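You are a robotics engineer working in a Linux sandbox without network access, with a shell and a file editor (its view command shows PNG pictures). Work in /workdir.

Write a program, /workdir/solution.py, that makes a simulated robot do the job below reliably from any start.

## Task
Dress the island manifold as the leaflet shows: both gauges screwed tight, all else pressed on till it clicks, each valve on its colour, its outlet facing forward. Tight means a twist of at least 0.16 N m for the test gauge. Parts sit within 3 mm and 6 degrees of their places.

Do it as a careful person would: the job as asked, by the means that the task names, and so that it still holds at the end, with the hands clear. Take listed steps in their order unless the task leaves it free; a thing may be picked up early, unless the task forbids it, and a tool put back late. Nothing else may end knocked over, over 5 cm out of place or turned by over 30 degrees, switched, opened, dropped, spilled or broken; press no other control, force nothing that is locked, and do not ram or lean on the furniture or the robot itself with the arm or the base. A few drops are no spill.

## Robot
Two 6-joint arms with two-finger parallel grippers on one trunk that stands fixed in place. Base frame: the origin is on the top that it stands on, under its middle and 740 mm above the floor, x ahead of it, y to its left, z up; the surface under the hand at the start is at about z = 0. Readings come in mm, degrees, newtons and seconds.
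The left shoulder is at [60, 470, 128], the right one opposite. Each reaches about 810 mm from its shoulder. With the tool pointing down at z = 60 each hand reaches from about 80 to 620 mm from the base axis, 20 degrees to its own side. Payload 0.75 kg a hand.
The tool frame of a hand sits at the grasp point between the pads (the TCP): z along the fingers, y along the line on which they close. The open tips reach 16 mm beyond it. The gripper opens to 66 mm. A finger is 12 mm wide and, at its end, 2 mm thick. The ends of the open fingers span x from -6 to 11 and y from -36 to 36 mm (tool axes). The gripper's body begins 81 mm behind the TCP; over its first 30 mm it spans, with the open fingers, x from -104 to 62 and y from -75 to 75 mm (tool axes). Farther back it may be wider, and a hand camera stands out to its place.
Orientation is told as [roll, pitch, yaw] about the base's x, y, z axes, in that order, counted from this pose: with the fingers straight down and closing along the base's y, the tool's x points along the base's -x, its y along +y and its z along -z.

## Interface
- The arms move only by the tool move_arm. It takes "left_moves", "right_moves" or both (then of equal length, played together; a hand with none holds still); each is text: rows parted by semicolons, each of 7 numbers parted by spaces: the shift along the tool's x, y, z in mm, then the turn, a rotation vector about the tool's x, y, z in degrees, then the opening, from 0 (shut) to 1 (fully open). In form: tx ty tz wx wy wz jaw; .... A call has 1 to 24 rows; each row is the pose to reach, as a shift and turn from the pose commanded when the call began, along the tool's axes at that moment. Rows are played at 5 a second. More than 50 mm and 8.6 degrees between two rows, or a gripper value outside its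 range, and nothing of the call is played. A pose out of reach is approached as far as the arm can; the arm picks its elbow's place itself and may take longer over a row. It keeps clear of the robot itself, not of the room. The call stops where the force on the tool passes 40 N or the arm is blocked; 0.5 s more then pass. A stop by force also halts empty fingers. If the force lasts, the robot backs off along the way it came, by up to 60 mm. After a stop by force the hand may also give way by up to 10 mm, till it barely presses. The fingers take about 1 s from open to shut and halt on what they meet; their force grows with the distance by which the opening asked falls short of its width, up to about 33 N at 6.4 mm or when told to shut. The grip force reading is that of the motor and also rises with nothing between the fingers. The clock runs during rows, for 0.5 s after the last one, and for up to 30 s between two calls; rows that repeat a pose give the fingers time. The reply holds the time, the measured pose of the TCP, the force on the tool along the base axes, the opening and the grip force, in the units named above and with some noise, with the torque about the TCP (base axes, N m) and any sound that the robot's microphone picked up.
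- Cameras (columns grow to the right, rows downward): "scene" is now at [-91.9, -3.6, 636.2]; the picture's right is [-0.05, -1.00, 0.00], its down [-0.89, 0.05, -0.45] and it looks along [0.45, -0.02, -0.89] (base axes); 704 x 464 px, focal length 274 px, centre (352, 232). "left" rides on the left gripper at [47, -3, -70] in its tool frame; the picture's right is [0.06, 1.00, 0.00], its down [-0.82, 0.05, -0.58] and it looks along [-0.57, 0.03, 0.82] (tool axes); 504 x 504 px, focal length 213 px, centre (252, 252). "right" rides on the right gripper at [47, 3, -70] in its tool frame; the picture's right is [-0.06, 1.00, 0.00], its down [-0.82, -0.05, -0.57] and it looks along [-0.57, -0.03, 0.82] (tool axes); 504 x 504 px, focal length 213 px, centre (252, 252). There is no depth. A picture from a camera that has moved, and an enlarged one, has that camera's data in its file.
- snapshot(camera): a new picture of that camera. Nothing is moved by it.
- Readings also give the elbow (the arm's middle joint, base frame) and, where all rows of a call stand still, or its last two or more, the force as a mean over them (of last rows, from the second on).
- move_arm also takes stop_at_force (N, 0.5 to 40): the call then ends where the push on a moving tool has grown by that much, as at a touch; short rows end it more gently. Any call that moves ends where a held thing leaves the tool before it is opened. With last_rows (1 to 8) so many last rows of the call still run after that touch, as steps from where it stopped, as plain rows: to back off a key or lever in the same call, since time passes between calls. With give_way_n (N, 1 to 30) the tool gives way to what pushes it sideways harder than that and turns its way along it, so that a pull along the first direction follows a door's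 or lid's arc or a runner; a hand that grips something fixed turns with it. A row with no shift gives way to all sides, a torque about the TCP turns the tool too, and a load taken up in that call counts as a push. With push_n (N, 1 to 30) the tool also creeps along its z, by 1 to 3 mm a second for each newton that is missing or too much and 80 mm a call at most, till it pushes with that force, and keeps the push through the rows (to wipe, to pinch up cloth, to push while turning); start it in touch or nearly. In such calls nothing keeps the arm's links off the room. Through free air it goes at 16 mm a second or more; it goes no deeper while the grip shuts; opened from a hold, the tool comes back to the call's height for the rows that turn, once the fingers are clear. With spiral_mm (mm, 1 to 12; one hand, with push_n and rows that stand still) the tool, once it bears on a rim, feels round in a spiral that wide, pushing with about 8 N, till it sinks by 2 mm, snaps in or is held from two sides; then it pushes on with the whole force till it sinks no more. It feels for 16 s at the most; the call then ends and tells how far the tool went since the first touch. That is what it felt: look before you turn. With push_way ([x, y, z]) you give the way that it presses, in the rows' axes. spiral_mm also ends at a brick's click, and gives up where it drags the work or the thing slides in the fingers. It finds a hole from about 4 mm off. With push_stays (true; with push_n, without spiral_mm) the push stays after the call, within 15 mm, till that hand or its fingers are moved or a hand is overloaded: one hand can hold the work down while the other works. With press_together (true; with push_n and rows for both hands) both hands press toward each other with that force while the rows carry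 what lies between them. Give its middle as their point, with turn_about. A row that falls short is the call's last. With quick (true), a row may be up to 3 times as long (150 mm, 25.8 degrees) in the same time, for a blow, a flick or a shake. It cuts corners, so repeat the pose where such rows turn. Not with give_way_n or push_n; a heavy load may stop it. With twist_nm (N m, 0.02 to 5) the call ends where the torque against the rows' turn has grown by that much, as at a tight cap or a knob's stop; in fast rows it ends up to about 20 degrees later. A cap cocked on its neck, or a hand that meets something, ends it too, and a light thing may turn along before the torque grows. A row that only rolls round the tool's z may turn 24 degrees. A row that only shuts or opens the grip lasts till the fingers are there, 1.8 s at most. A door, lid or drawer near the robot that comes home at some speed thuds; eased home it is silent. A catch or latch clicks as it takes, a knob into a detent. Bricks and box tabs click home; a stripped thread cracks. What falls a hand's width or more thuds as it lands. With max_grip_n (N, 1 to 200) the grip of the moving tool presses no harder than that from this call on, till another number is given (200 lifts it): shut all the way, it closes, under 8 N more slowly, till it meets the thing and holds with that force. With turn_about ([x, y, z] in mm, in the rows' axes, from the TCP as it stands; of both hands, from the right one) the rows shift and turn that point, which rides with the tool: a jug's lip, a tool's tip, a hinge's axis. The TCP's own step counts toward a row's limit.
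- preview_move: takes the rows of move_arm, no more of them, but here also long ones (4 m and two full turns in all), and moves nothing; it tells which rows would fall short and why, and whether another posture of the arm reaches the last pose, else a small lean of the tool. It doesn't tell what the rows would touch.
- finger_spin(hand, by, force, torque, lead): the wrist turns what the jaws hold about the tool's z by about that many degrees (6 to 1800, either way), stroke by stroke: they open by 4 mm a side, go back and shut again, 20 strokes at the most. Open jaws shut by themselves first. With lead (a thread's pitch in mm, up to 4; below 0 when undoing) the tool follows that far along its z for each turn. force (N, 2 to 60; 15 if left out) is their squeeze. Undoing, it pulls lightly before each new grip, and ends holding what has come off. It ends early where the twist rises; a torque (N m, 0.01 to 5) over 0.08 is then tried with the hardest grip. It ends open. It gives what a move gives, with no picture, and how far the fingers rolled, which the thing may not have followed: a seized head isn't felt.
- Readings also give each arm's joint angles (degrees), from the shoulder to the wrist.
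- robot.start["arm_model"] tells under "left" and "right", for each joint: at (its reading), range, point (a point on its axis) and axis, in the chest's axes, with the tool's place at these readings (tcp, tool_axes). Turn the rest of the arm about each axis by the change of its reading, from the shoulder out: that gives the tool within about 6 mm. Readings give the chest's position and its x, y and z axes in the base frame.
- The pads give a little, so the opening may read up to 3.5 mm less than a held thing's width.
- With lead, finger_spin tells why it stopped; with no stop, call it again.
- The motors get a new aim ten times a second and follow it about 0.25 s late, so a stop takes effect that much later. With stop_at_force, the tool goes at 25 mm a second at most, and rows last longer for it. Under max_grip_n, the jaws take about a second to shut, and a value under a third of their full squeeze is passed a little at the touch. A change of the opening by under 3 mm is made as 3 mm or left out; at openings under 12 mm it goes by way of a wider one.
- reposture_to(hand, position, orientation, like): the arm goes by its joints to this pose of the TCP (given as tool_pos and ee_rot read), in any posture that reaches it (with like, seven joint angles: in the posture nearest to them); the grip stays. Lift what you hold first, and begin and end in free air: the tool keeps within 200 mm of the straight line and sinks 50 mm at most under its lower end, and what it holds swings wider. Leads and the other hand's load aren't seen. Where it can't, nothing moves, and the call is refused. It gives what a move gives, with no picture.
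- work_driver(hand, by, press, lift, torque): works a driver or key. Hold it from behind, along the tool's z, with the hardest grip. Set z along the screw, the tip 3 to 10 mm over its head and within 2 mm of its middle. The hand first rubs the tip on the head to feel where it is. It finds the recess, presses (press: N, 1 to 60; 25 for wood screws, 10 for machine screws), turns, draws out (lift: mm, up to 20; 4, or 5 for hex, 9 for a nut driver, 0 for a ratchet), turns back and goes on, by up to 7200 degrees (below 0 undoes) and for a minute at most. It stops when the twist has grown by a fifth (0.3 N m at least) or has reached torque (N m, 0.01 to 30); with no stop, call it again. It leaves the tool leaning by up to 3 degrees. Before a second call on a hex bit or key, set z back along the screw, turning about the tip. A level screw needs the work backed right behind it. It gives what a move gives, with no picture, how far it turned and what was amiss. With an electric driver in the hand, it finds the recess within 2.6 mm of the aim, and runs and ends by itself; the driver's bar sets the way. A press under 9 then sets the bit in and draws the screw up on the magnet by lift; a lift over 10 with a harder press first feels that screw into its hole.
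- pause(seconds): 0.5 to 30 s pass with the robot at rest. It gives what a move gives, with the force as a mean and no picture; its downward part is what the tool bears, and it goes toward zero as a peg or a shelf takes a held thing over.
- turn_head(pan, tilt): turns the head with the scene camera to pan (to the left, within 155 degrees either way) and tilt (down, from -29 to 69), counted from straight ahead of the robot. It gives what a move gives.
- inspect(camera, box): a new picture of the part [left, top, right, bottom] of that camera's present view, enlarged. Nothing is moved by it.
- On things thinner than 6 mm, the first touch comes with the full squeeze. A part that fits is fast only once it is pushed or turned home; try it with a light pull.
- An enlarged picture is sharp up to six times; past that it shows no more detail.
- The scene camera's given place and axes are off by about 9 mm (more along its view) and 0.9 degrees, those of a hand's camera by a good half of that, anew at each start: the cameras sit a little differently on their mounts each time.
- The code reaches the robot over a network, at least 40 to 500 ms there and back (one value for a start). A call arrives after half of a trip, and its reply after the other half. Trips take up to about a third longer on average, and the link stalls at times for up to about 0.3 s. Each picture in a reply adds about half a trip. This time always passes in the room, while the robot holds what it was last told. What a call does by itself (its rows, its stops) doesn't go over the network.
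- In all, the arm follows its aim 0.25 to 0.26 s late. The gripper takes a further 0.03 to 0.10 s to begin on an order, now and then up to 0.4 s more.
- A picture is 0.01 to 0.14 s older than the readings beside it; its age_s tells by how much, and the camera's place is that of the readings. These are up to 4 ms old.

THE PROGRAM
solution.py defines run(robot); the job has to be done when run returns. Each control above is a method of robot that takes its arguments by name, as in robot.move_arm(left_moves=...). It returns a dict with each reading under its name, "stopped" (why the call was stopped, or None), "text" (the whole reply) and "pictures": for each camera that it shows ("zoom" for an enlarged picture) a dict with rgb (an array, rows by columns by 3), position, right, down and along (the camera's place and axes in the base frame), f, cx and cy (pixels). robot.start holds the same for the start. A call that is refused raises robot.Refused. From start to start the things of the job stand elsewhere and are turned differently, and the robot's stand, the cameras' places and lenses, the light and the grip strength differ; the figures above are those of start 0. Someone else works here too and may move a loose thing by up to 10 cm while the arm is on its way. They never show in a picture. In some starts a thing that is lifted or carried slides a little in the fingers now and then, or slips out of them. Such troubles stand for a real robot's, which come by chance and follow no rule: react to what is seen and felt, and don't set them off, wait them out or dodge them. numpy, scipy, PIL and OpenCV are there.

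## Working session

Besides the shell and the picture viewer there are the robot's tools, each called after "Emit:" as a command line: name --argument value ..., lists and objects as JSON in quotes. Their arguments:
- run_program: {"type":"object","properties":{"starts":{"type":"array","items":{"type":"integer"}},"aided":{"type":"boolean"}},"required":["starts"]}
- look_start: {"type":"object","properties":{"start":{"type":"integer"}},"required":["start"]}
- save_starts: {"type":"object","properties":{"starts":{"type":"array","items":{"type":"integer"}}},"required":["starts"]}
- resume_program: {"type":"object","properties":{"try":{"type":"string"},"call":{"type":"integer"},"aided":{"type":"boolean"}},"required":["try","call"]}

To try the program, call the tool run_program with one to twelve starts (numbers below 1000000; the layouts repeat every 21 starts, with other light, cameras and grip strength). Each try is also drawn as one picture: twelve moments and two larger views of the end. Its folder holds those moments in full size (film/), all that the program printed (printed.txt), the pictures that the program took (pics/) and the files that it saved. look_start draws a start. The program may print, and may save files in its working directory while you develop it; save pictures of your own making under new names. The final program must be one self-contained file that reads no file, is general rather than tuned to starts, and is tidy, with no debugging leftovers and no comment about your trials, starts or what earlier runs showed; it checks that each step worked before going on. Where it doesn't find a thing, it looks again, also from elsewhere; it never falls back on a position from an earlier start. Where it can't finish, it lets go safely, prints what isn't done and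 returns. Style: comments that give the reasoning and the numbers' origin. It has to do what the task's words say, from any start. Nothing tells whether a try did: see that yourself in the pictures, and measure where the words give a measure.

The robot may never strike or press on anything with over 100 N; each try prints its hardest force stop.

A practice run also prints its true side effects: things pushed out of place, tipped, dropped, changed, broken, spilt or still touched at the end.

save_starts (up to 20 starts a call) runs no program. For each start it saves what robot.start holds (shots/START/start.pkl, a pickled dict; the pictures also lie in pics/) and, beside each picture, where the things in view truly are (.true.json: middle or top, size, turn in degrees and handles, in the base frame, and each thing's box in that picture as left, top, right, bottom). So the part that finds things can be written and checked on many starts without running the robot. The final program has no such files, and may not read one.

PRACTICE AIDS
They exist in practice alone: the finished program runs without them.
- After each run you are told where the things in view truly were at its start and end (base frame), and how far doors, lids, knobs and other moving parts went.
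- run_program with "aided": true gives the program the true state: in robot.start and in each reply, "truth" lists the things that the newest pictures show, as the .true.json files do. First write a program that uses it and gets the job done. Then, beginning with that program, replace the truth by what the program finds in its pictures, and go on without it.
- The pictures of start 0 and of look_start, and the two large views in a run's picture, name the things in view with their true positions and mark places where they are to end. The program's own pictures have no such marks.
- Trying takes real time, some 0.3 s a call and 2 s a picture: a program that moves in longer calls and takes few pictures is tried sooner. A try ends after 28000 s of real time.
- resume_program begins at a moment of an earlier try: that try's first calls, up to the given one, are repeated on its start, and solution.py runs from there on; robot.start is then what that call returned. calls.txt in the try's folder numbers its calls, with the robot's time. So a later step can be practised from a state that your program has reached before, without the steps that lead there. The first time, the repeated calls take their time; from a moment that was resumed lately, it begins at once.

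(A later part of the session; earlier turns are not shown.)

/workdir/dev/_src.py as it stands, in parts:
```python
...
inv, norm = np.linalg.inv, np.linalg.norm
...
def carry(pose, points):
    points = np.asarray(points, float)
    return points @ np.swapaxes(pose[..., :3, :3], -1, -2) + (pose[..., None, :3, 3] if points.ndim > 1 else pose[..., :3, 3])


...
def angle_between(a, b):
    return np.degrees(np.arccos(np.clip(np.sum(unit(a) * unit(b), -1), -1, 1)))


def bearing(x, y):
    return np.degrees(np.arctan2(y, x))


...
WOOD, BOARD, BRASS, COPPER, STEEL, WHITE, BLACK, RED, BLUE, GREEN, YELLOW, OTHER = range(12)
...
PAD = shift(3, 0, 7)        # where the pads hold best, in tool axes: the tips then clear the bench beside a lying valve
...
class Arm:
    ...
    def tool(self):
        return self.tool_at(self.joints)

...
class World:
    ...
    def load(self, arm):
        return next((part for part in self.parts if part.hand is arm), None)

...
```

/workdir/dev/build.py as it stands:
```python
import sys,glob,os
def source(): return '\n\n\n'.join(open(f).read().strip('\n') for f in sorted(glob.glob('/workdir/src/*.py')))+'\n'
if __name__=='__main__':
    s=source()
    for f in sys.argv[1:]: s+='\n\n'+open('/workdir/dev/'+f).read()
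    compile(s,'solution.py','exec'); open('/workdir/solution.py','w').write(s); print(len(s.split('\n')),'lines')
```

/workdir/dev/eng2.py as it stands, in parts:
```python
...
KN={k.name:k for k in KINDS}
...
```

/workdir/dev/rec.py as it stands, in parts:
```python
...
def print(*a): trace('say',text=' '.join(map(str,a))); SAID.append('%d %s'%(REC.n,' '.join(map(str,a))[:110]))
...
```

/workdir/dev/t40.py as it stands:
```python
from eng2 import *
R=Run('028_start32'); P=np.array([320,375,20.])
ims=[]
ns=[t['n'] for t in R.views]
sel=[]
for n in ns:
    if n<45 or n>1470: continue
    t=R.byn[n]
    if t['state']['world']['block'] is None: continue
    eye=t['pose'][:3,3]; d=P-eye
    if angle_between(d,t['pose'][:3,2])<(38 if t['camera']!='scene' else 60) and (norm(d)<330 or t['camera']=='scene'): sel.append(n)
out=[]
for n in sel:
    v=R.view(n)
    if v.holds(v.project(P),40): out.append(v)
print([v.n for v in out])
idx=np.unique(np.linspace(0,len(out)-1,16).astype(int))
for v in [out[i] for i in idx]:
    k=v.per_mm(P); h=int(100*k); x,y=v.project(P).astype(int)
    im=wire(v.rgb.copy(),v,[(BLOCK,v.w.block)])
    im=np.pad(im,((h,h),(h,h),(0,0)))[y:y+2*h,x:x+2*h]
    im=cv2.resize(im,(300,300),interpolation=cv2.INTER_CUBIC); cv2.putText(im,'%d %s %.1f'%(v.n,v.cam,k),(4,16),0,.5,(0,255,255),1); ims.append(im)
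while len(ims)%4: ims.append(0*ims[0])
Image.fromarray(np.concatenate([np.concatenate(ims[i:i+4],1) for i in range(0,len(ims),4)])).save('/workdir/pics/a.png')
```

View /workdir/pics/a.png

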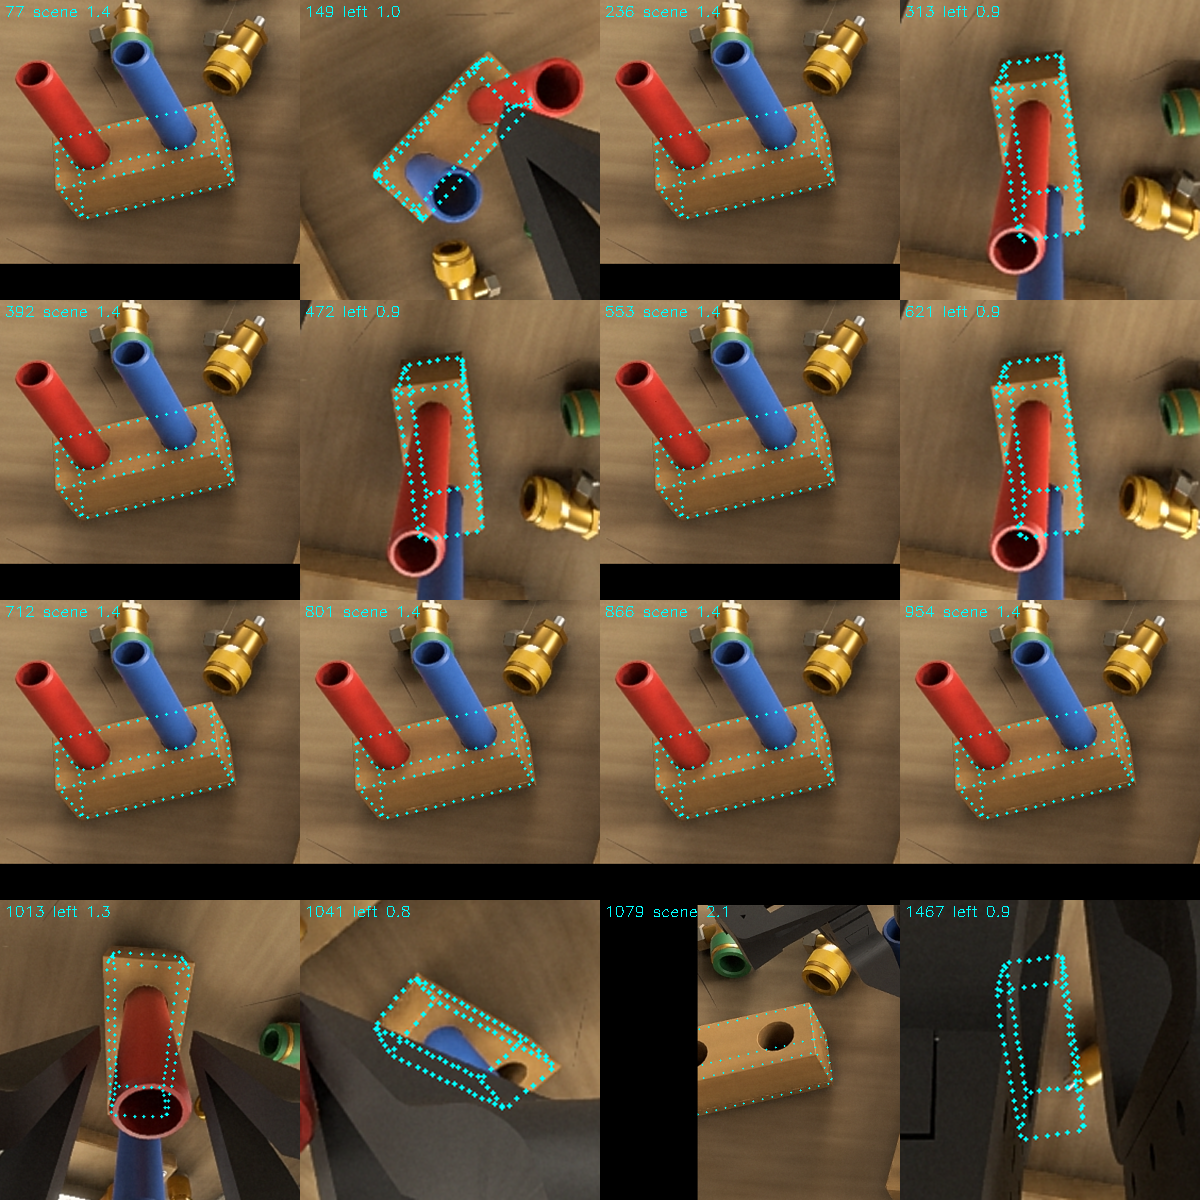

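```bash
cd /workdir/dev; export OMP_NUM_THREADS=1 OPENBLAS_NUM_THREADS=1; sed -i 's/if n<45 or n>1470: continue/if n<1075 or n>1450: continue/; s/<(38 if/<(60 if/; s/norm(d)<330/norm(d)<400/; s/v.project(P),40/v.project(P),0/' t40.py; python3 t40.py; python3 ana.py 028_start32 | sed -n '40,60p'
```

```text
[1079, 1086, 1097, 1136, 1143, 1438, 1441, 1445, 1447]
1070 1826 fit_part blue pipe [321, 353, 61]  | calls 27 pics 8 sim 39 cpu 5
1097 1865 take cap [204, -237, 15] ('right', 12) | calls 10 pics 3 sim 17 cpu 0
1107 1882 fit_part cap [205, -238, 15]  | calls 24 pics 8 sim 32 cpu 5
1131 1914 take arrester [432, 222, 46] ('left', 10) | calls 12 pics 3 sim 22 cpu 1
1143 1936 fit_part arrester [431, 223, 46]  | calls 27 pics 8 sim 42 cpu 6
1170 1978 take arrester [277, -352, 12] ('right', 46) | calls 11 pics 3 sim 18 cpu 1
1181 1996 hand_over arrester [278, -352, 12] ('left', 38) | calls 18 pics 4 sim 33 cpu 1
1199 2028 fit_part arrester [278, -352, 12]  | calls 26 pics 8 sim 39 cpu 7
1225 2067 take red valve [286, 581, 12] ('left', 52) | calls 13 pics 3 sim 25 cpu 1
1238 2092 hand_over red valve [283, 582, 12] ('right', 46) | calls 21 pics 5 sim 43 cpu 1
1259 2135 fit_part red valve [283, 582, 12]  | calls 38 pics 10 sim 65 cpu 10
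1297 2200 take yellow valve [415, 341, 12] ('left', 51) | calls 12 pics 3 sim 22 cpu 1
1309 2223 hand_over yellow valve [414, 342, 12] ('right', 46) | calls 26 pics 5 sim 56 cpu 3
1335 2278 fit_part yellow valve [414, 342, 12]  | calls 32 pics 8 sim 48 cpu 8
1367 2326 take blue valve [77, 171, 12] ('left', 51) | calls 12 pics 3 sim 22 cpu 1
1379 2349 hand_over blue valve [76, 168, 12] ('right', 45) | calls 17 pics 5 sim 32 cpu 1
1396 2380 fit_part blue valve [76, 168, 12]  | calls 23 pics 8 sim 35 cpu 9
1419 2415 take green valve [424, 423, 12] ('left', 49) | calls 9 pics 3 sim 16 cpu 1
1428 2431 hand_over green valve [422, 424, 12] ('right', 44) | calls 5 pics 0 sim 13 cpu 1
1433 SAY front green valve: the left arm was stopped: stopped in row 9 (left hand): the held thing left the tool; the commanded pose is now the measured one | calls 43 pics 22
1476 2510 press_on_top green valve [276, -33, 98]  | calls 11 pics 4 sim 18 cpu 4
```

View /workdir/pics/a.png

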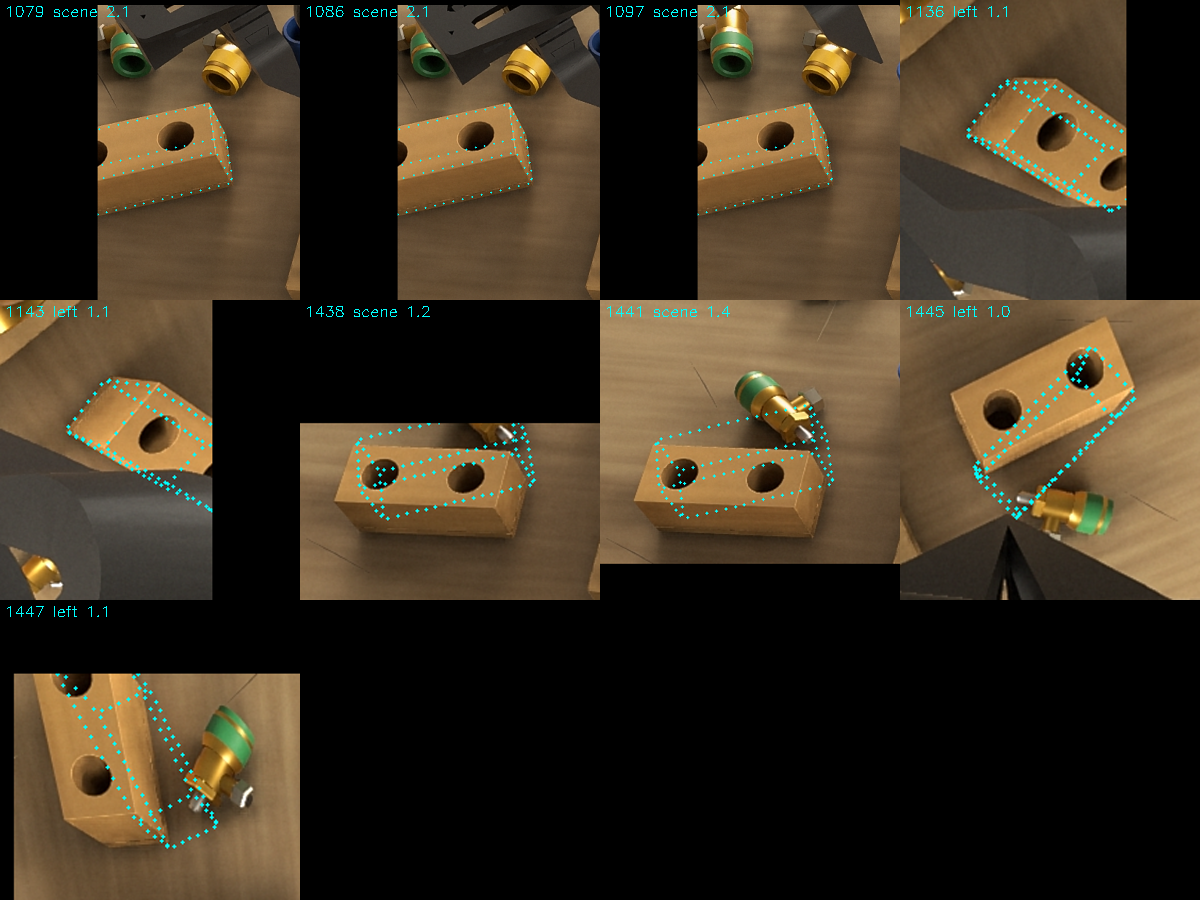

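```bash
cd /workdir/dev; export OMP_NUM_THREADS=1 OPENBLAS_NUM_THREADS=1; cat drops.py; python3 drops.py 028; python3 drops.py 026; python3 drops.py 021; cat > moved.py <<'E'
import sys,glob; from ana import *
for d in sorted(glob.glob('/workdir/runs/%s_*'%sys.argv[1])):
    d=d.split('/')[-1]; L,T=load(d); out=[]; k=0
    for t in T:
        if t['tag']=='do' and t['what']=='take': k+=1
        if t['tag']=='locate' and (t['ev']<0.25 or np.linalg.norm((t['pose']-t['before'])[:3,3])>8 and t['share']>.5): out.append('%d(take %d) %s ev%.2f sh%.2f d%.0f'%(t['n'],k,t['kind'],t['ev'],t['share'],np.linalg.norm((t['pose']-t['before'])[:3,3])))
        if t['tag']=='other' and t['ev']<0.1 and t['shows']>400: out.append('%d(take %d) OTHER %s'%(t['n'],k,t['kind']))
    print(d,out[:6],len(out))
E
python3 moved.py 028; python3 moved.py 026
```

```text
import ana,numpy as np,glob,os,sys
for d in sorted(sum((glob.glob('/workdir/runs/%s_*'%a) for a in sys.argv[1:]),[])):
    r=os.path.basename(d); L,T=ana.load(r)
    for e in L:
        if 'left the tool' in (e.get('stopped') or ''):
            h='left' if 'left_moves' in e['args'] else 'right'
            do=[t for t in T if t['tag']=='do' and t['n']<e['n']]; nx=[t for t in T if t['tag']=='do' and t['n']>=e['n'] and t['kind']==do[-1]['kind']]
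            print(r,e['n'],do[-1]['what'],do[-1]['kind'],'from',np.round(do[-1]['place']),'at',np.round(e[h+'_tool_pos']),e['stack'][-4:-1],'found',np.round(nx[0]['place']) if nx else None)
028_start21 597 take arrester from [ 451. -199.   12.] at [ 452. -195.   61.] ['take', 'slide', 'follow'] found [ 461. -200.   12.]
028_start21 699 take yellow valve from [200. 316.  12.] at [181. 301.  67.] ['take', 'slide', 'follow'] found [185. 309.  12.]
028_start32 1433 hand_over green valve from [422. 424.  12.] at [394. 306. 166.] ['hand_over', 'travel', 'follow'] found [276. -33.  98.]
028_start35 730 take arrester from [212. 528.  12.] at [248. 534.  67.] ['take', 'slide', 'follow'] found [213. 519.  12.]
028_start35 878 take yellow valve from [456. 504.  12.] at [460. 519.  67.] ['take', 'slide', 'follow'] found [454. 514.  12.]
026_start16 340 hand_over arrester from [218. 294.  12.] at [240. 197. 141.] ['hand_over', 'travel', 'follow'] found [ 471. -383.   12.]
026_start16 624 take blue valve from [289. 187.  12.] at [276. 198.  68.] ['take', 'slide', 'follow'] found [251. 194.  12.]
026_start3 787 take white valve from [503. 497.  12.] at [516. 492.  70.] ['take', 'slide', 'follow'] found [544. 500.  12.]
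026_start5 461 take arrester from [  91. -336.   12.] at [  50. -311.   69.] ['take', 'slide', 'follow'] found [  52. -336.   12.]
021_start0 231 fit_part gauge from [140.  25.  25.] at [291.  62. 115.] ['fit_part', 'screw', 'roll'] found [276. 102.  91.]
021_start0 265 finish gauge from [276. 102.  91.] at [295. 125. 110.] ['finish', 'screw', 'roll'] found [276. 102.  91.]
021_start0 848 take arrester from [271. 423.  12.] at [295. 437.  63.] ['take', 'slide', 'follow'] found [287. 402.  12.]
021_start3 127 set_down gauge from [ 361. -211.   25.] at [ 367. -203.  126.] ['set_down', 'travel', 'follow'] found [696. 185.  20.]
021_start5 564 hand_over arrester from [521. 350.  12.] at [522. 388. 127.] ['hand_over', 'travel', 'follow'] found [575. 402.  12.]
028_start21 ['157(take 6) gauge ev-0.76 sh0.00 d20'] 1
028_start22 [] 0
028_start23 [] 0
028_start28 [] 0
028_start29 ['48(take 1) gauge ev-0.72 sh0.00 d20'] 1
028_start30 ['461(take 13) arrester ev0.23 sh0.63 d1'] 1
028_start31 ['342(take 8) OTHER red valve'] 1
028_start32 ['2393(take 50) gauge ev-0.47 sh0.10 d5', '3156(take 63) gauge ev-0.68 sh0.02 d17'] 2
028_start33 [] 0
028_start34 ['394(take 12) arrester ev0.13 sh0.65 d1'] 1
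028_start35 [] 0
028_start36 ['296(take 9) cap ev-1.00 sh0.00 d8'] 1
026_start16 [] 0
026_start3 [] 0
026_start5 [] 0
026_start6 [] 0
```

```bash
cd /workdir/dev; export OMP_NUM_THREADS=1 OPENBLAS_NUM_THREADS=1; cat > t41.py <<'E'
from eng2 import *
import ana
for d in sorted(glob.glob('/workdir/runs/02[68]_*')):
    r=d.split('/')[-1]; L,T=ana.load(r)
    for i,e in enumerate(L):
        if e['stack'][-3:-1]==['shut_on','set_jaw'] and 'take' in e['stack']:
            h='left' if 'left_moves' in e['args'] else 'right'
            do=[t for t in T if t['tag']=='do' and t['n']<e['n']][-1]
            if not('valve' in do['kind'] or 'arr' in do['kind']): continue
            loc=[t for t in T if t['tag']=='locate' and t['n']<e['n']][-1]
            vw=[t for t in T if t['tag']=='view' and t['n']<e['n']][-1]
            a=Arm.__new__(Arm); a.__dict__.update(vw['state']['arms'][h])
            g=inv(a.tool)@loc['pose']; ax=g[:3,2]
            if abs(loc['pose'][2,2])>.5: continue
            # nearest point of axis to pad
            p=g[:3,3]; s=(PAD[:3,3]-p)@ax; q=p+s*ax
            nxt=[t for t in T if t['tag']=='do' and t['n']>e['n']]
            end=min(nxt[0]['n']+8 if nxt else 1e9,e['n']+12)
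            drop=any('left the tool' in (x.get('stopped') or '') for x in L[e['n']:int(end)])
            print('DROP' if drop else '    ',r,e['n'],do['kind'][:8],'h %.0f'%s,'axis at x %.1f z %.1f'%(q[0],q[2]),'ax',ax.round(1),'gap %.1f %.1f'%(e[h+'_finger_gap'],L[i+1][h+'_finger_gap']),'F %.0f'%e[h+'_gripper_force'],'tilt %.0f'%angle_between(a.tool[:3,2],-Z))
E
python3 t41.py > /tmp/o.txt; grep DROP /tmp/o.txt; grep -v DROP /tmp/o.txt | awk 'NR%3==0'; wc -l /tmp/o.txt
```

```text
DROP 026_start16 337 arrester h 12 axis at x 3.0 z 8.0 ax [1. 0. 0.] gap 26.2 26.2 F 33 tilt 2
DROP 026_start16 623 blue val h 12 axis at x 2.9 z 6.4 ax [-1.  -0.   0.3] gap 25.5 0.0 F 33 tilt 12
DROP 026_start3 786 white va h 12 axis at x 3.0 z 9.6 ax [-1. -0.  0.] gap 26.0 0.0 F 33 tilt 3
DROP 026_start5 460 arrester h 9 axis at x 1.5 z 12.6 ax [1.  0.  0.3] gap 24.3 0.0 F 33 tilt 25
DROP 028_start21 596 arrester h 37 axis at x 3.0 z 6.9 ax [ 0.7 -0.  -0.7] gap 22.4 0.0 F 33 tilt 47
DROP 028_start21 698 yellow v h 12 axis at x 3.1 z 7.5 ax [-1.  -0.   0.3] gap 25.7 0.0 F 33 tilt 12
DROP 028_start32 1426 green va h 13 axis at x 3.2 z 7.9 ax [-1.   0.   0.3] gap 25.9 25.9 F 33 tilt 12
DROP 028_start35 729 arrester h 12 axis at x 2.6 z 8.4 ax [ 1.  -0.   0.3] gap 26.3 0.0 F 34 tilt 13
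DROP 028_start35 877 yellow v h 14 axis at x 2.7 z 8.0 ax [1.  0.  0.3] gap 25.6 0.0 F 33 tilt 12
     026_start16 471 red valv h 13 axis at x 3.1 z 6.7 ax [1.  0.  0.3] gap 25.7 25.7 F 32 tilt 12
     026_start16 686 green va h 14 axis at x 3.0 z 6.9 ax [-1.  -0.   0.3] gap 25.3 25.1 F 33 tilt 12
     026_start3 445 arrester h 37 axis at x 3.0 z 6.8 ax [-1.   0.   0.3] gap 22.6 22.6 F 33 tilt 13
     026_start3 658 blue val h 12 axis at x 3.1 z 7.4 ax [-1.  -0.   0.3] gap 25.1 25.1 F 33 tilt 12
     026_start5 393 arrester h 13 axis at x 3.0 z 8.2 ax [ 1. -0.  0.] gap 24.1 24.1 F 33 tilt 2
     026_start5 577 yellow v h 11 axis at x 3.1 z 7.2 ax [-1.   0.   0.3] gap 25.3 24.7 F 34 tilt 12
     026_start5 761 white va h 13 axis at x 3.4 z 8.7 ax [-1.   0.   0.3] gap 26.0 26.0 F 33 tilt 12
     026_start6 401 arrester h 12 axis at x 3.0 z 9.1 ax [-1. -0.  0.] gap 25.2 25.2 F 33 tilt 8
     026_start6 700 green va h 15 axis at x 3.0 z 8.1 ax [-1. -0.  0.] gap 24.4 24.4 F 33 tilt 8
     028_start21 609 arrester h 38 axis at x 3.6 z 7.6 ax [ 0.7  0.  -0.7] gap 22.8 22.8 F 33 tilt 47
     028_start21 763 blue val h 13 axis at x 3.0 z 8.2 ax [ 1.  0. -0.] gap 25.7 25.7 F 33 tilt 3
     028_start23 380 arrester h 13 axis at x 3.0 z 12.6 ax [1. 0. 0.] gap 26.0 26.0 F 33 tilt 30
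     028_start23 590 yellow v h 12 axis at x 3.3 z 8.2 ax [-1.   0.   0.3] gap 26.0 26.0 F 34 tilt 12
     028_start23 745 white va h 14 axis at x 2.5 z 7.5 ax [-0.7  0.  -0.7] gap 24.4 24.4 F 33 tilt 48
     028_start28 669 red valv h 11 axis at x 4.1 z 11.1 ax [-1.   0.   0.3] gap 25.8 25.8 F 33 tilt 19
     028_start28 843 green va h 12 axis at x 2.8 z 7.8 ax [1.  0.  0.3] gap 25.8 25.8 F 33 tilt 12
     028_start29 367 arrester h 63 axis at x 2.0 z 8.0 ax [-0.7 -0.  -0.7] gap 21.2 21.2 F 33 tilt 47
     028_start29 537 blue val h 11 axis at x 3.3 z 8.1 ax [-1.   0.   0.3] gap 24.8 24.8 F 33 tilt 15
     028_start30 55 white va h 19 axis at x 3.0 z 8.2 ax [ 1. -0.  0.] gap 25.9 25.9 F 33 tilt 3
     028_start30 572 red valv h 13 axis at x 3.0 z 9.5 ax [1. 0. 0.] gap 24.8 24.5 F 32 tilt 9
     028_start30 729 green va h 13 axis at x 3.3 z 7.9 ax [-1.   0.   0.3] gap 25.5 25.2 F 33 tilt 12
     028_start31 361 arrester h 42 axis at x 5.8 z 10.2 ax [ 0.7 -0.1 -0.7] gap 24.3 24.1 F 33 tilt 49
     028_start31 519 blue val h 12 axis at x 2.9 z 7.5 ax [1.  0.  0.3] gap 25.5 25.3 F 33 tilt 12
     028_start32 54 white va h 19 axis at x 2.1 z 10.1 ax [-1.   0.  -0.3] gap 24.7 24.7 F 34 tilt 24
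     028_start32 1307 yellow v h 11 axis at x 3.2 z 7.7 ax [-1.  -0.   0.3] gap 25.2 25.2 F 33 tilt 12
     028_start33 617 arrester h 13 axis at x 3.0 z 8.3 ax [-1.  0. -0.] gap 25.4 25.4 F 33 tilt 2
     028_start33 800 yellow v h 16 axis at x 4.4 z 12.4 ax [-1.   0.   0.3] gap 24.5 24.5 F 33 tilt 19
     028_start33 1004 white va h 12 axis at x 3.0 z 7.3 ax [ 1. -0.  0.] gap 25.7 24.8 F 33 tilt 3
     028_start34 476 red valv h 14 axis at x 3.0 z 12.5 ax [ 1. -0. -0.] gap 24.1 24.1 F 33 tilt 16
     028_start34 676 green va h 12 axis at x 3.1 z 7.5 ax [-1.  -0.   0.3] gap 25.9 25.9 F 33 tilt 12
     028_start35 747 arrester h 12 axis at x 2.4 z 9.4 ax [ 1.  -0.   0.3] gap 26.3 26.3 F 33 tilt 13
     028_start35 948 blue val h 12 axis at x 3.0 z 8.8 ax [-1. -0.  0.] gap 25.4 25.4 F 34 tilt 3
     028_start36 619 arrester h 63 axis at x 1.8 z 8.2 ax [-0.7 -0.  -0.7] gap 20.9 20.9 F 32 tilt 48
     028_start36 785 yellow v h 12 axis at x 2.9 z 7.5 ax [1.  0.  0.3] gap 25.6 25.2 F 33 tilt 12
     028_start36 948 white va h 12 axis at x 3.2 z 7.9 ax [-1.  -0.   0.3] gap 25.6 25.2 F 33 tilt 12
114 /tmp/o.txt
```

```bash
cd /workdir/dev; export OMP_NUM_THREADS=1 OPENBLAS_NUM_THREADS=1; cat > slides.py <<'E'
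from eng2 import *
import ana
for d in sorted(sum((glob.glob('/workdir/runs/%s_*'%a) for a in sys.argv[1:]),[])):
    r=d.split('/')[-1]; L,T=ana.load(r); out=[]
    for t in T:
        if t['tag']=='held' and t['share']>.3:
            k=KN[t['kind']]; a,b=t['before'],t['grip']
            s=(PAD[:3,3]-a[:3,3])@a[:3,2]; pt=np.array([0,0,s])
            dd=carry(b,pt)-carry(a,pt); an=angle_between(a[:3,2],b[:3,2])
            st=L[t['n']-1]['stack']
            if norm(dd)>3.5 or an>8: out.append('%d %s %s d%s a%.0f'%(t['n'],t['kind'][:8],[x for x in st if x in('take','hand_over','set_down','line_up','enter')][-1],dd.round(0).astype(int).tolist(),an))
    print(r,out)
E
python3 slides.py 026 028
```

```text
026_start16 ['76 gauge take d[-1, 1, 3] a3', '227 red pipe take d[-1, 1, 4] a2']
026_start3 ['226 red pipe line_up d[-2, 1, 3] a1', '447 arrester take d[-2, 1, 3] a1', '828 white va hand_over d[2, -1, -3] a2']
026_start5 ['605 yellow v hand_over d[-2, 1, 3] a3', '642 blue val take d[1, 0, 0] a19', '732 green va line_up d[3, 0, -4] a1']
026_start6 ['785 white va line_up d[2, 0, -3] a2']
028_start21 ['894 white va hand_over d[2, 0, -4] a2']
028_start22 []
028_start23 ['608 yellow v hand_over d[-3, 0, 3] a4', '611 yellow v line_up d[2, 0, -3] a1']
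028_start28 ['410 gauge take d[1, 0, -3] a0', '926 white va hand_over d[-2, 1, 3] a4', '944 white va line_up d[-2, 0, 3] a3']
028_start29 ['313 arrester take d[-5, 0, 2] a12']
028_start30 ['398 cap take d[-3, 0, 6] a4']
028_start31 ['489 yellow v hand_over d[-3, 1, 3] a3', '494 yellow v line_up d[1, 1, -4] a1', '592 green va hand_over d[-2, 1, 3] a3']
028_start32 ['1769 white va enter d[-2, 0, 3] a2']
028_start33 ['405 gauge take d[1, -1, -3] a1', '504 red pipe take d[-2, 1, 5] a3', '737 red valv take d[0, 0, 4] a1', '1365 gauge take d[1, 0, 10] a1', '1370 gauge line_up d[2, -1, 2] a10']
028_start34 []
028_start35 []
028_start36 ['172 gauge take d[0, 1, -3] a1', '309 cap take d[1, 0, -5] a5', '316 cap line_up d[0, 1, 4] a2']
```

```bash
cd /workdir/dev; export OMP_NUM_THREADS=1 OPENBLAS_NUM_THREADS=1; python3 ana.py 028_start36 | sed -n '14,24p'; python3 ana.py 028_start36 296 345 | grep -v "^[0-9]* \(settle\|other\|sight\)" | cut -c1-220; cat > t42.py <<'E'
from eng2 import *
import ana
# stats of held fits at the seat, per kind
rows=collections.defaultdict(list)
for d in sorted(glob.glob('/workdir/runs/028_*')):
    r=d.split('/')[-1]; L,T=ana.load(r); last=None
    for t in T:
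        if t['tag']=='held': last=t
        if t['tag']=='entered':
            g=last['grip']; k=last['kind'].split()[-1]
            tilt=bearing(-g[2,2],g[0,2])
            rows[k].append((r[-2:],t['n'],round(tilt),last['count'],round(last['share'],2),t['miss'].round(1),last['doubt'].round(1)))
for k in('cap','arrester'):
    print(k)
    for x in rows[k]: print(' ',*x)
for k in rows:
    m=np.array([x[5] for x in rows[k]]); ok=m[:,2]<-2.5
    print(k,len(m),ok.sum(),'lat',np.percentile(norm(m[ok,:2],axis=1),[50,90,100]),'tilt',np.percentile(norm(m[ok,3:5],axis=1),[50,90,100]),'count',np.percentile([x[3] for x in rows[k]],[0,10,50]))
E
python3 t42.py
```

```text
266  557 fit_part blue pipe [387, 261, 61]  | calls 28 pics 8 sim 45 cpu 5
294  602 take cap [162, -153, 15] ('right', 12) | calls 4 pics 3 sim 7 cpu 1
298  609 take cap [152, -77, 14] ('left', 42) | calls 11 pics 3 sim 18 cpu 1
309  627 fit_part cap [153, -81, 14]  | calls 34 pics 8 sim 60 cpu 5
343 SAY back cap: the cap didn't stay on its seat | calls 47 pics 22
390 SAY back cap: no cap is in sight | calls 44 pics 22
434 SAY back cap: no cap is in sight | calls 44 pics 22
478 SAY back cap: no cap is in sight | calls 44 pics 22
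522 SAY back cap: no cap is in sight | calls 43 pics 22
565 SAY back cap: no cap is in sight | calls 45 pics 22
610 SAY back cap: no cap is in sight | calls 1 pics 0
296 locate kind=cap ev=-1.0 shows=554.63 share=0.0 count=0 pose=[155.6, -147.1, 0.0] before=[161.6, -153.1, 0.0]
298 do what=take kind=cap place=[152.2, -76.7, 13.5]
302 locate kind=cap ev=0.86 shows=739.5 share=0.56 count=35 pose=[145.3, -95.0, 13.5] before=[146.2, -90.4, 13.5]
305 reached miss=[0.0, 1.1, -1.9, -0.1, 0.2, -0.0] force=[-1.8, 10.3, 6.1]
306 locate kind=cap ev=0.95 shows=626.97 share=0.36 count=27 pose=[144.7, -92.9, 13.5] before=[145.3, -95.0, 13.5]
309 held kind=cap share=0.31 count=16 grip=[-3.8, -1.2, 12.9] before=[-5.2, -1.2, 17.1] doubt=[0.9, 0.5, 0.9, 2.7, 4.7, 3.4] tool=[151.2, -77.8, 61.1]
309 do what=fit_part kind=cap place=[153.1, -80.5, 13.5]
316 held kind=cap share=0.31 count=16 grip=[-3.7, -0.7, 17.3] before=[-3.8, -1.2, 12.9] doubt=[0.9, 0.6, 1.3, 2.6, 3.5, 3.4] tool=[354.3, -140.7, 130.3]
316 hover miss=[1.3, 0.3, 22.0, 0.4, -2.2, 0.3]
321 held kind=cap share=0.47 count=28 grip=[-3.4, -0.9, 18.9] before=[-3.7, -0.7, 17.3] doubt=[0.6, 0.4, 1.1, 2.6, 4.0, 3.1] tool=[352.8, -140.3, 107.7]
321 hover miss=[0.4, 0.2, -2.4, 0.4, 2.8, -0.2]
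329 held kind=cap share=0.47 count=28 grip=[-5.4, -1.5, 17.9] before=[-3.4, -0.9, 18.9] doubt=[0.3, 0.2, 0.8, 2.6, 5.5, 2.7] tool=[350.9, -139.8, 99.6]
329 entered miss=[-3.2, 0.9, -5.4, 2.1, 6.1, -1.1] force=[-0.5, 3.4, 4.2] push=4
330 press push=6 miss=[-0.6, -1.3, 15.8] force=[2.9, -12.7, 8.4] clicks=0 stopped=None
331 press push=10 miss=[-0.4, -1.5, 15.7] force=[-3.0, 9.1, 8.8] clicks=0 stopped=None
332 press push=14 miss=[-0.5, -1.6, 15.6] force=[3.3, -10.9, 14.7] clicks=0 stopped=None
333 press push=18 miss=[-1.1, -1.2, 14.7] force=[3.4, -11.9, 17.1] clicks=0 stopped=None
334 press push=22 miss=[-1.7, -1.2, 13.9] force=[0.6, 2.4, 16.2] clicks=0 stopped=None
335 press push=26 miss=[-5.0, 1.9, -1.5] force=[1.1, -10.7, 14.6] clicks=0 stopped=None
336 press push=30 miss=[-5.2, 1.8, -1.7] force=[-5.9, 8.2, 25.4] clicks=0 stopped=None
337 press push=34 miss=[-5.2, 1.8, -1.7] force=[-8.8, 13.9, 30.7] clicks=0 stopped=None
338 press push=38 miss=[-4.7, 1.9, -1.3] force=[0.9, -3.1, 0.1] clicks=0 stopped=stopped in row 3 (left hand): the force on the tool passed its limit at 40 N (the readings are from after the stop); the commanded pose is 
343 seated kind=cap share=0.04 count=4 miss=[0.5, 1.2, 0.2, -0.2, 0.1, -0.0] doubt=[0.9, 0.5, 3.9, 2.0, 2.0, 8.0] votes=-0.82
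343 say text=back cap: the cap didn't stay on its seat
343 trouble where=Traceback (most recent call last):
  File "solution.py", line 2292, in attempt
    step(world, *arguments)
    ~~~~^^^^^^^^^^^^^^^^^^^
  File "solution.py", line 2384, in next_move
    def next_move(world,seat): trace('move',seat=seat.name,state=state(world)); _next(world,seat)
                                                                                ~~~~~^^^^^^^^^^^^
  File "solution.py", line 2258, in next_move
    bring_on(world, held, seat)
    ~~~~~~~~^^^^^^^^^^^^^^^^^^^
  File "solution.py", line 2212, in bring_on
    fit_part(world, part, seat, spin)
    ~~~~~~~~^^^^^^^^^^^^^^^^^^^^^^^^^
  File "solution.py", line 2388, in g
    trace('do',what=name,kind=part.kind.name,place=part.place,args=[dict(x._asdict(),arm=x.arm.name) if isinstance(x,Pick) else getattr(x,'name',x) for x in a]); return f(world,part,*a)
                                                                                                                                                                         ~^^^^^^^^^^^^^^^
  File "solution.py", line 2126, in fit_part
    check_seated(world, part, arm, manifold)
    ~~~~~~~~~~~~^^^^^^^^^^^^^^^^^^^^^^^^^^^^
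  File "solution.py", line 2104, in check_seated
    raise Trouble(f"the {part.kind.name} didn't stay on its seat")
<run_path>.Trouble: the cap didn't stay on its seat

cap
  21 539 -2 119 0.75 [ 0.2 -0.4 -4.6 -0.3 -0.2  0. ] [0.3 0.1 0.3 0.5 1.2 4. ]
  23 297 -3 96 0.71 [ 0.9 -0.  -5.1 -0.1  1.3  0.1] [0.5 0.1 0.7 0.5 1.8 4. ]
  28 551 0 117 0.87 [ 1.  -0.1 -4.7 -0.3 -0.3 -0.1] [0.1 0.1 0.2 0.5 0.8 4. ]
  29 292 -3 136 0.79 [ 0.1 -0.  -6.2  0.1 -0.5 -0.3] [0.2 0.1 0.3 0.5 1.1 4. ]
  30 422 28 35 0.65 [-1.8  1.  -6.8  0.9 -1.  -0.2] [0.4 0.4 0.8 2.5 1.9 3.7]
  31 285 -1 92 0.67 [-0.5 -0.2 -5.7  0.1 -1.3 -0.1] [0.3 0.1 0.5 0.6 1.2 4. ]
  32 1121 -3 125 0.7 [-0.1 -0.3 -4.8 -0.6  0.9  0.1] [0.2 0.1 0.2 0.5 0.9 4. ]
  33 598 0 116 0.85 [ 0.  -0.  -4.6 -0.3  0.1 -0.2] [0.1 0.1 0.1 0.5 0.8 4. ]
  34 375 -4 130 0.73 [ 0.5  0.6 -3.   2.1  2.   0.3] [0.2 0.1 0.2 0.6 1.  4. ]
  35 630 -3 131 0.78 [ 0.4 -1.3 -7.3  0.1 -1.3 -0.1] [0.1 0.1 0.1 0.5 0.8 4. ]
  36 329 49 28 0.47 [-3.2  0.9 -5.4  2.1  6.1 -1.1] [0.3 0.2 0.8 2.6 5.5 2.7]
arrester
  21 575 -46 180 0.9 [ 0.7 -0.3 -5.   0.1 -0.3 -0.5] [0.2 0.3 0.4 2.4 0.3 2.3]
  21 629 45 76 0.65 [-0.5  0.  -5.7  0.  -0.1  0. ] [0.2 0.2 0.2 2.4 0.3 2.4]
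  23 418 -29 289 0.86 [ 0.1 -0.  -4.9  0.3  0.  -0.1] [0.1 0.2 0.2 1.7 0.2 3. ]
  23 507 46 77 0.68 [-0.3 -0.4 -4.5 -0.   0.  -0.2] [0.2 0.2 0.2 2.4 0.3 2.4]
  28 584 45 237 0.83 [-0.5 -1.1 -8.4 -0.  -0.4 -0.2] [0.1 0.1 0.1 2.4 0.1 2.4]
  28 651 -15 156 0.91 [ 0.6  0.1 -7.5 -0.3 -0.1  0.1] [0.1 0.1 0.2 1.  0.2 3.7]
  29 328 49 49 0.58 [-0.2  0.4 -1.9  0.1 -1.6 -0.2] [0.4 0.2 1.  2.5 0.7 2.2]
  29 346 47 48 0.62 [-1.1  1.2 -7.   0.3  0.  -0.2] [0.4 0.2 0.6 2.5 0.6 2.4]
  29 393 -46 356 0.91 [ 0.  -0.4 -6.5 -0.4  0.5  0.1] [0.1 0.2 0.1 1.9 0.1 1.9]
  30 483 44 254 0.8 [-0.4 -0.6 -9.5  0.1 -0.1  0.1] [0.1 0.1 0.1 1.7 0.1 1.7]
  30 550 -12 171 0.9 [-0.2 -0.1 -8.6  0.8 -1.8  0.1] [0.2 0.1 0.3 0.6 0.2 2.3]
  31 320 -45 308 0.71 [ 0.1 -0.7 -5.4  1.  -0.2 -0. ] [0.1 0.1 0.1 2.4 0.1 2.4]
  31 380 43 65 0.82 [-0.7  1.3 -7.2  4.1 -1.   0.1] [0.3 0.4 0.3 2.3 0.3 2.4]
  32 1158 15 85 0.79 [ 0.1 -0.4 -6.1  0.2  0.5  0.3] [0.2 0.1 0.4 1.  0.3 3.8]
  32 1215 -1 218 0.85 [ 0.2  0.1 -5.2 -0.3 -0.   0. ] [0.1 0.1 0.2 0.1 0.2 3.8]
  33 653 -14 225 0.81 [-0.1 -0.3 -5.3 -0.   0.6 -0. ] [0.1 0.1 0.2 0.6 0.2 2.1]
  33 710 -14 189 0.83 [-0.2 -0.  -4.9 -0.3 -0.2 -0. ] [0.2 0.1 0.3 0.6 0.2 2.5]
  34 416 45 263 0.77 [-0.6 -1.1 -7.8 -0.1 -0.  -0.1] [0.1 0.2 0.1 2.  0.1 2. ]
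  34 455 -45 203 0.91 [ 0.7 -0.7 -4.5  0.  -0.1 -0.3] [0.1 0.1 0.3 2.4 0.3 2.4]
  35 710 -16 258 0.83 [ 0.   0.5 -6.6  0.   0.1 -0.1] [0.1 0.1 0.1 0.4 0.1 1.4]
  35 798 -28 176 0.95 [ 0.3  0.3 -4.1  0.2 -0.2 -0.1] [0.1 0.2 0.3 1.7 0.2 3.2]
  36 634 -45 335 0.78 [ 0.7 -0.4 -4.  -0.5 -0.5  0.1] [0.1 0.1 0.1 1.4 0.1 1.5]
  36 700 -15 186 0.89 [-0.   0.4 -5.3 -0.7  0.1 -0.1] [0.2 0.1 0.3 0.5 0.2 1.9]
gauge 19 19 lat [0.4 0.6 0.8] tilt [0.3 0.5 0.7] count [ 88.  133.2 182. ]
pipe 22 22 lat [0.4 0.8 1.5] tilt [0.2 0.4 0.7] count [70.  80.  93.5]
cap 11 11 lat [0.8 2.1 3.3] tilt [1.3 2.9 6.5] count [ 28.  35. 117.]
arrester 23 22 lat [0.5 1.2 1.6] tilt [0.3 1.  4.2] count [ 48.   67.2 189. ]
valve 54 54 lat [0.6 1.1 1.5] tilt [0.5 1.3 2.2] count [ 44. 111. 182.]
handwheel 60 54 lat [0.7 1.3 1.9] tilt [0.6 1.  1.7] count [ 91.  105.9 144.5]
```

```bash
cd /workdir/dev; export OMP_NUM_THREADS=1 OPENBLAS_NUM_THREADS=1; cat > t43.py <<'E'
from eng2 import *
import ana
rows=collections.defaultdict(list)
for d in sorted(glob.glob('/workdir/runs/02[68]_*')):
    r=d.split('/')[-1]; L,T=ana.load(r); cur=None
    for t in T:
        if t['tag']=='do':
            cur=None
            if t['what']=='fit_part': cur=dict(r=r,n=t['n'],z={},click=0,f=0); rows[t['kind'].split()[-1]].append(cur)
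        if t['tag']=='press' and cur is not None:
            cur['z'][t['push']]=t['miss'][2]; cur['click']=t['clicks']; cur['f']=t['force'][2]; cur['last']=t['push']
for k,v in rows.items():
    v=[x for x in v if x['z']]
    if not v: continue
    print(k,len(v),'clicked',sum(x['click']>0 for x in v),'last push',np.percentile([x['last'] for x in v],[0,50,90,100]))
    for p in(6,10,14,18,22):
        z=[x['z'][p] for x in v if p in x['z']]
        if z: print('  push',p,len(z),np.percentile(z,[0,10,50,90,97,100]).round(1))
    for x in v:
        if not x['click'] or max(x['z'].get(14,0),0)>6: print('   ',x['r'],x['n'],x['click'],round(x['f']),{p:round(float(z),1) for p,z in x['z'].items()})
E
python3 t43.py
```

```text
pipe 30 clicked 30 last push [18. 26. 38. 42.]
  push 6 30 [ 9.1 10.2 12.1 13.7 14.1 15.1]
  push 10 30 [-0.1  1.   3.2  5.7  7.4  7.6]
  push 14 30 [-2.1 -1.8 -0.5  0.7  0.8  0.9]
  push 18 30 [-2.2 -1.9 -0.5  0.7  0.7  0.7]
  push 22 29 [-2.2 -1.9 -0.8  0.3  0.6  0.7]
cap 15 clicked 12 last push [22.  22.  36.4 38. ]
  push 6 15 [10.1 11.1 12.5 13.8 15.  15.8]
  push 10 15 [ 6.1  6.4  7.7 11.1 14.3 15.7]
  push 14 15 [ 4.7  4.8  5.7  7.  12.1 15.6]
  push 18 15 [-0.3  1.7  3.4  5.6 10.9 14.7]
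  push 22 15 [-2.7 -1.   0.2  4.8 10.3 13.9]
    026_start16 302 1 18 {6: 13.7, 10: 12.3, 14: 7.3, 18: 4.6, 22: -0.4}
    026_start6 301 1 18 {6: 11.8, 10: 9.2, 14: 6.5, 18: 3.9, 22: 3.5, 26: -1.9}
    028_start30 398 0 21 {6: 11.9, 10: 8.9, 14: 6.3, 18: 5.5, 22: 2.1, 26: 0.9, 30: -1.1, 34: -6.0}
    028_start35 608 0 22 {6: 11.7, 10: 7.0, 14: 4.7, 18: 4.6, 22: 3.4, 26: 3.3, 30: 1.9, 34: -1.7, 38: -4.3}
    028_start36 309 0 0 {6: 15.8, 10: 15.7, 14: 15.6, 18: 14.7, 22: 13.9, 26: -1.5, 30: -1.7, 34: -1.7, 38: -1.3}
arrester 30 clicked 30 last push [18. 30. 42. 42.]
  push 6 30 [-0.5  2.5  8.1 10.2 12.2 14.8]
  push 10 30 [-1.6 -0.9  0.   2.2  5.1 12.1]
  push 14 30 [-2.1 -1.2 -0.4  0.2  1.8  8.3]
  push 18 30 [-2.2 -1.4 -0.6  0.2  1.1  3.1]
  push 22 26 [-2.7 -1.4 -0.7  0.2  0.4  0.7]
    026_start16 376 1 18 {6: 14.8, 10: 12.1, 14: 8.3, 18: 3.1, 22: 0.3, 26: 0.2, 30: 0.1, 34: -0.0, 38: -0.1, 42: -1.3}
valve 74 clicked 72 last push [18. 22. 34. 58.]
  push 6 74 [ 7.1  9.4 12.3 14.5 15.5 18.7]
  push 10 74 [ 4.8  5.6  7.5 11.  13.3 17.4]
  push 14 74 [ 0.5  3.5  5.4  7.5 11.7 14.8]
  push 18 74 [-2.  -0.6  4.1  6.8  7.9  9.9]
  push 22 58 [-2.4 -1.   3.1  6.   6.7  9.1]
    026_start16 589 1 20 {6: 13.8, 10: 9.7, 14: 6.2, 18: 5.1, 22: 0.2}
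    026_start16 655 1 24 {6: 14.5, 10: 9.8, 14: 7.2, 18: 6.0, 22: 5.2, 26: 2.8, 30: -0.5}
    026_start16 706 1 21 {6: 8.0, 10: 7.0, 14: 6.6, 18: 6.3, 22: 6.0, 26: 5.8, 30: 0.2}
    026_start3 743 1 20 {6: 12.8, 10: 9.0, 14: 6.2, 18: 5.1, 22: 2.5, 26: -0.5, 30: -2.4}
    026_start3 828 1 23 {6: 14.4, 10: 8.7, 14: 6.8, 18: 5.7, 22: 3.5, 26: 0.5}
    026_start5 664 1 20 {6: 14.0, 10: 10.0, 14: 6.4, 18: 5.7, 22: 4.9, 26: -0.3}
    026_start6 546 0 34 {6: 16.3, 10: 16.2, 14: 14.8, 18: 9.9, 22: 9.1, 26: 9.2, 30: 9.1, 34: 9.1, 38: 8.1, 42: 7.3, 46: 6.9, 50: 5.4, 54: 5.3, 58: 4.9}
    028_start21 784 1 22 {6: 11.2, 10: 7.3, 14: 6.0, 18: 5.4, 22: 3.6, 26: 0.0}
    028_start21 894 1 25 {6: 10.2, 10: 7.1, 14: 6.1, 18: 6.0, 22: 4.8, 26: 4.7, 30: 4.4, 34: -0.9}
    028_start23 554 1 29 {6: 12.7, 10: 10.8, 14: 7.2, 18: 6.0, 22: 5.8, 26: 5.0, 30: 2.5, 34: -0.2}
    028_start23 714 1 14 {6: 14.3, 10: 10.6, 14: 7.3, 18: 5.6, 22: 5.2, 26: -0.2}
    028_start23 747 1 24 {6: 11.8, 10: 7.9, 14: 6.3, 18: 1.8, 22: 0.3}
    028_start28 689 1 18 {6: 14.8, 10: 11.1, 14: 8.0, 18: 6.9, 22: 6.6, 26: 0.6}
    028_start28 745 1 20 {6: 12.2, 10: 7.8, 14: 6.6, 18: 5.8, 22: 5.1, 26: 0.0}
    028_start28 802 1 26 {6: 13.7, 10: 8.3, 14: 6.6, 18: 6.1, 22: 5.9, 26: 5.6, 30: 5.3, 34: 0.1}
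    028_start28 870 1 22 {6: 12.3, 10: 7.8, 14: 6.2, 18: 3.1, 22: 0.6}
    028_start29 561 1 30 {6: 10.4, 10: 7.3, 14: 6.8, 18: 6.4, 22: 6.1, 26: 6.0, 30: 5.6, 34: 5.3, 38: -0.3}
    028_start31 644 1 20 {6: 12.3, 10: 8.7, 14: 6.6, 18: 6.4, 22: 4.6, 26: 1.1}
    028_start32 1259 1 15 {6: 18.7, 10: 17.4, 14: 12.2, 18: 7.9, 22: 5.3, 26: 3.0, 30: 2.6, 34: -3.1}
    028_start32 1335 1 20 {6: 15.1, 10: 13.5, 14: 11.3, 18: 8.7, 22: 5.7, 26: 5.3, 30: 4.7, 34: 4.6, 38: 4.2, 42: -1.1}
    028_start33 763 1 28 {6: 14.6, 10: 11.1, 14: 7.5, 18: 7.1, 22: 6.6, 26: 5.7, 30: 5.6, 34: 0.4}
    028_start33 818 0 0 {6: 15.6, 10: 12.4, 14: 7.4, 18: 6.1, 22: 5.7, 26: 5.3, 30: 3.5, 34: 2.1, 38: 1.2, 42: 1.1, 46: 0.9, 50: 0.8, 54: 0.5}
    028_start34 497 1 18 {6: 14.5, 10: 9.4, 14: 8.2, 18: 7.4, 22: 6.6, 26: 6.5, 30: 1.3}
    028_start34 564 1 17 {6: 13.0, 10: 8.8, 14: 7.5, 18: 7.0, 22: 6.7, 26: 1.2}
    028_start34 636 1 26 {6: 14.7, 10: 11.2, 14: 7.6, 18: 6.6, 22: 5.7, 26: 2.6, 30: -0.0}
    028_start35 839 1 14 {6: 12.9, 10: 12.3, 14: 11.8, 18: 7.7, 22: 3.4, 26: 2.7, 30: -2.1}
handwheel 74 clicked 74 last push [18. 30. 42. 54.]
  push 6 74 [-1.9 -0.2  0.7  1.6  2.4  7.5]
  push 10 74 [-2.4 -0.9  0.2  1.   1.4  6.7]
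  push 14 74 [-3.2 -1.2  0.   1.   1.4  6.5]
  push 18 74 [-3.2 -1.3 -0.2  0.7  1.   1.5]
  push 22 69 [-3.3 -1.5 -0.5  0.5  0.9  1.5]
    028_start28 968 1 20 {6: 7.5, 10: 6.7, 14: 6.5, 18: 1.0, 22: -1.4, 26: -1.9, 30: -2.1, 34: -2.1, 38: -2.2, 42: -3.1}
```

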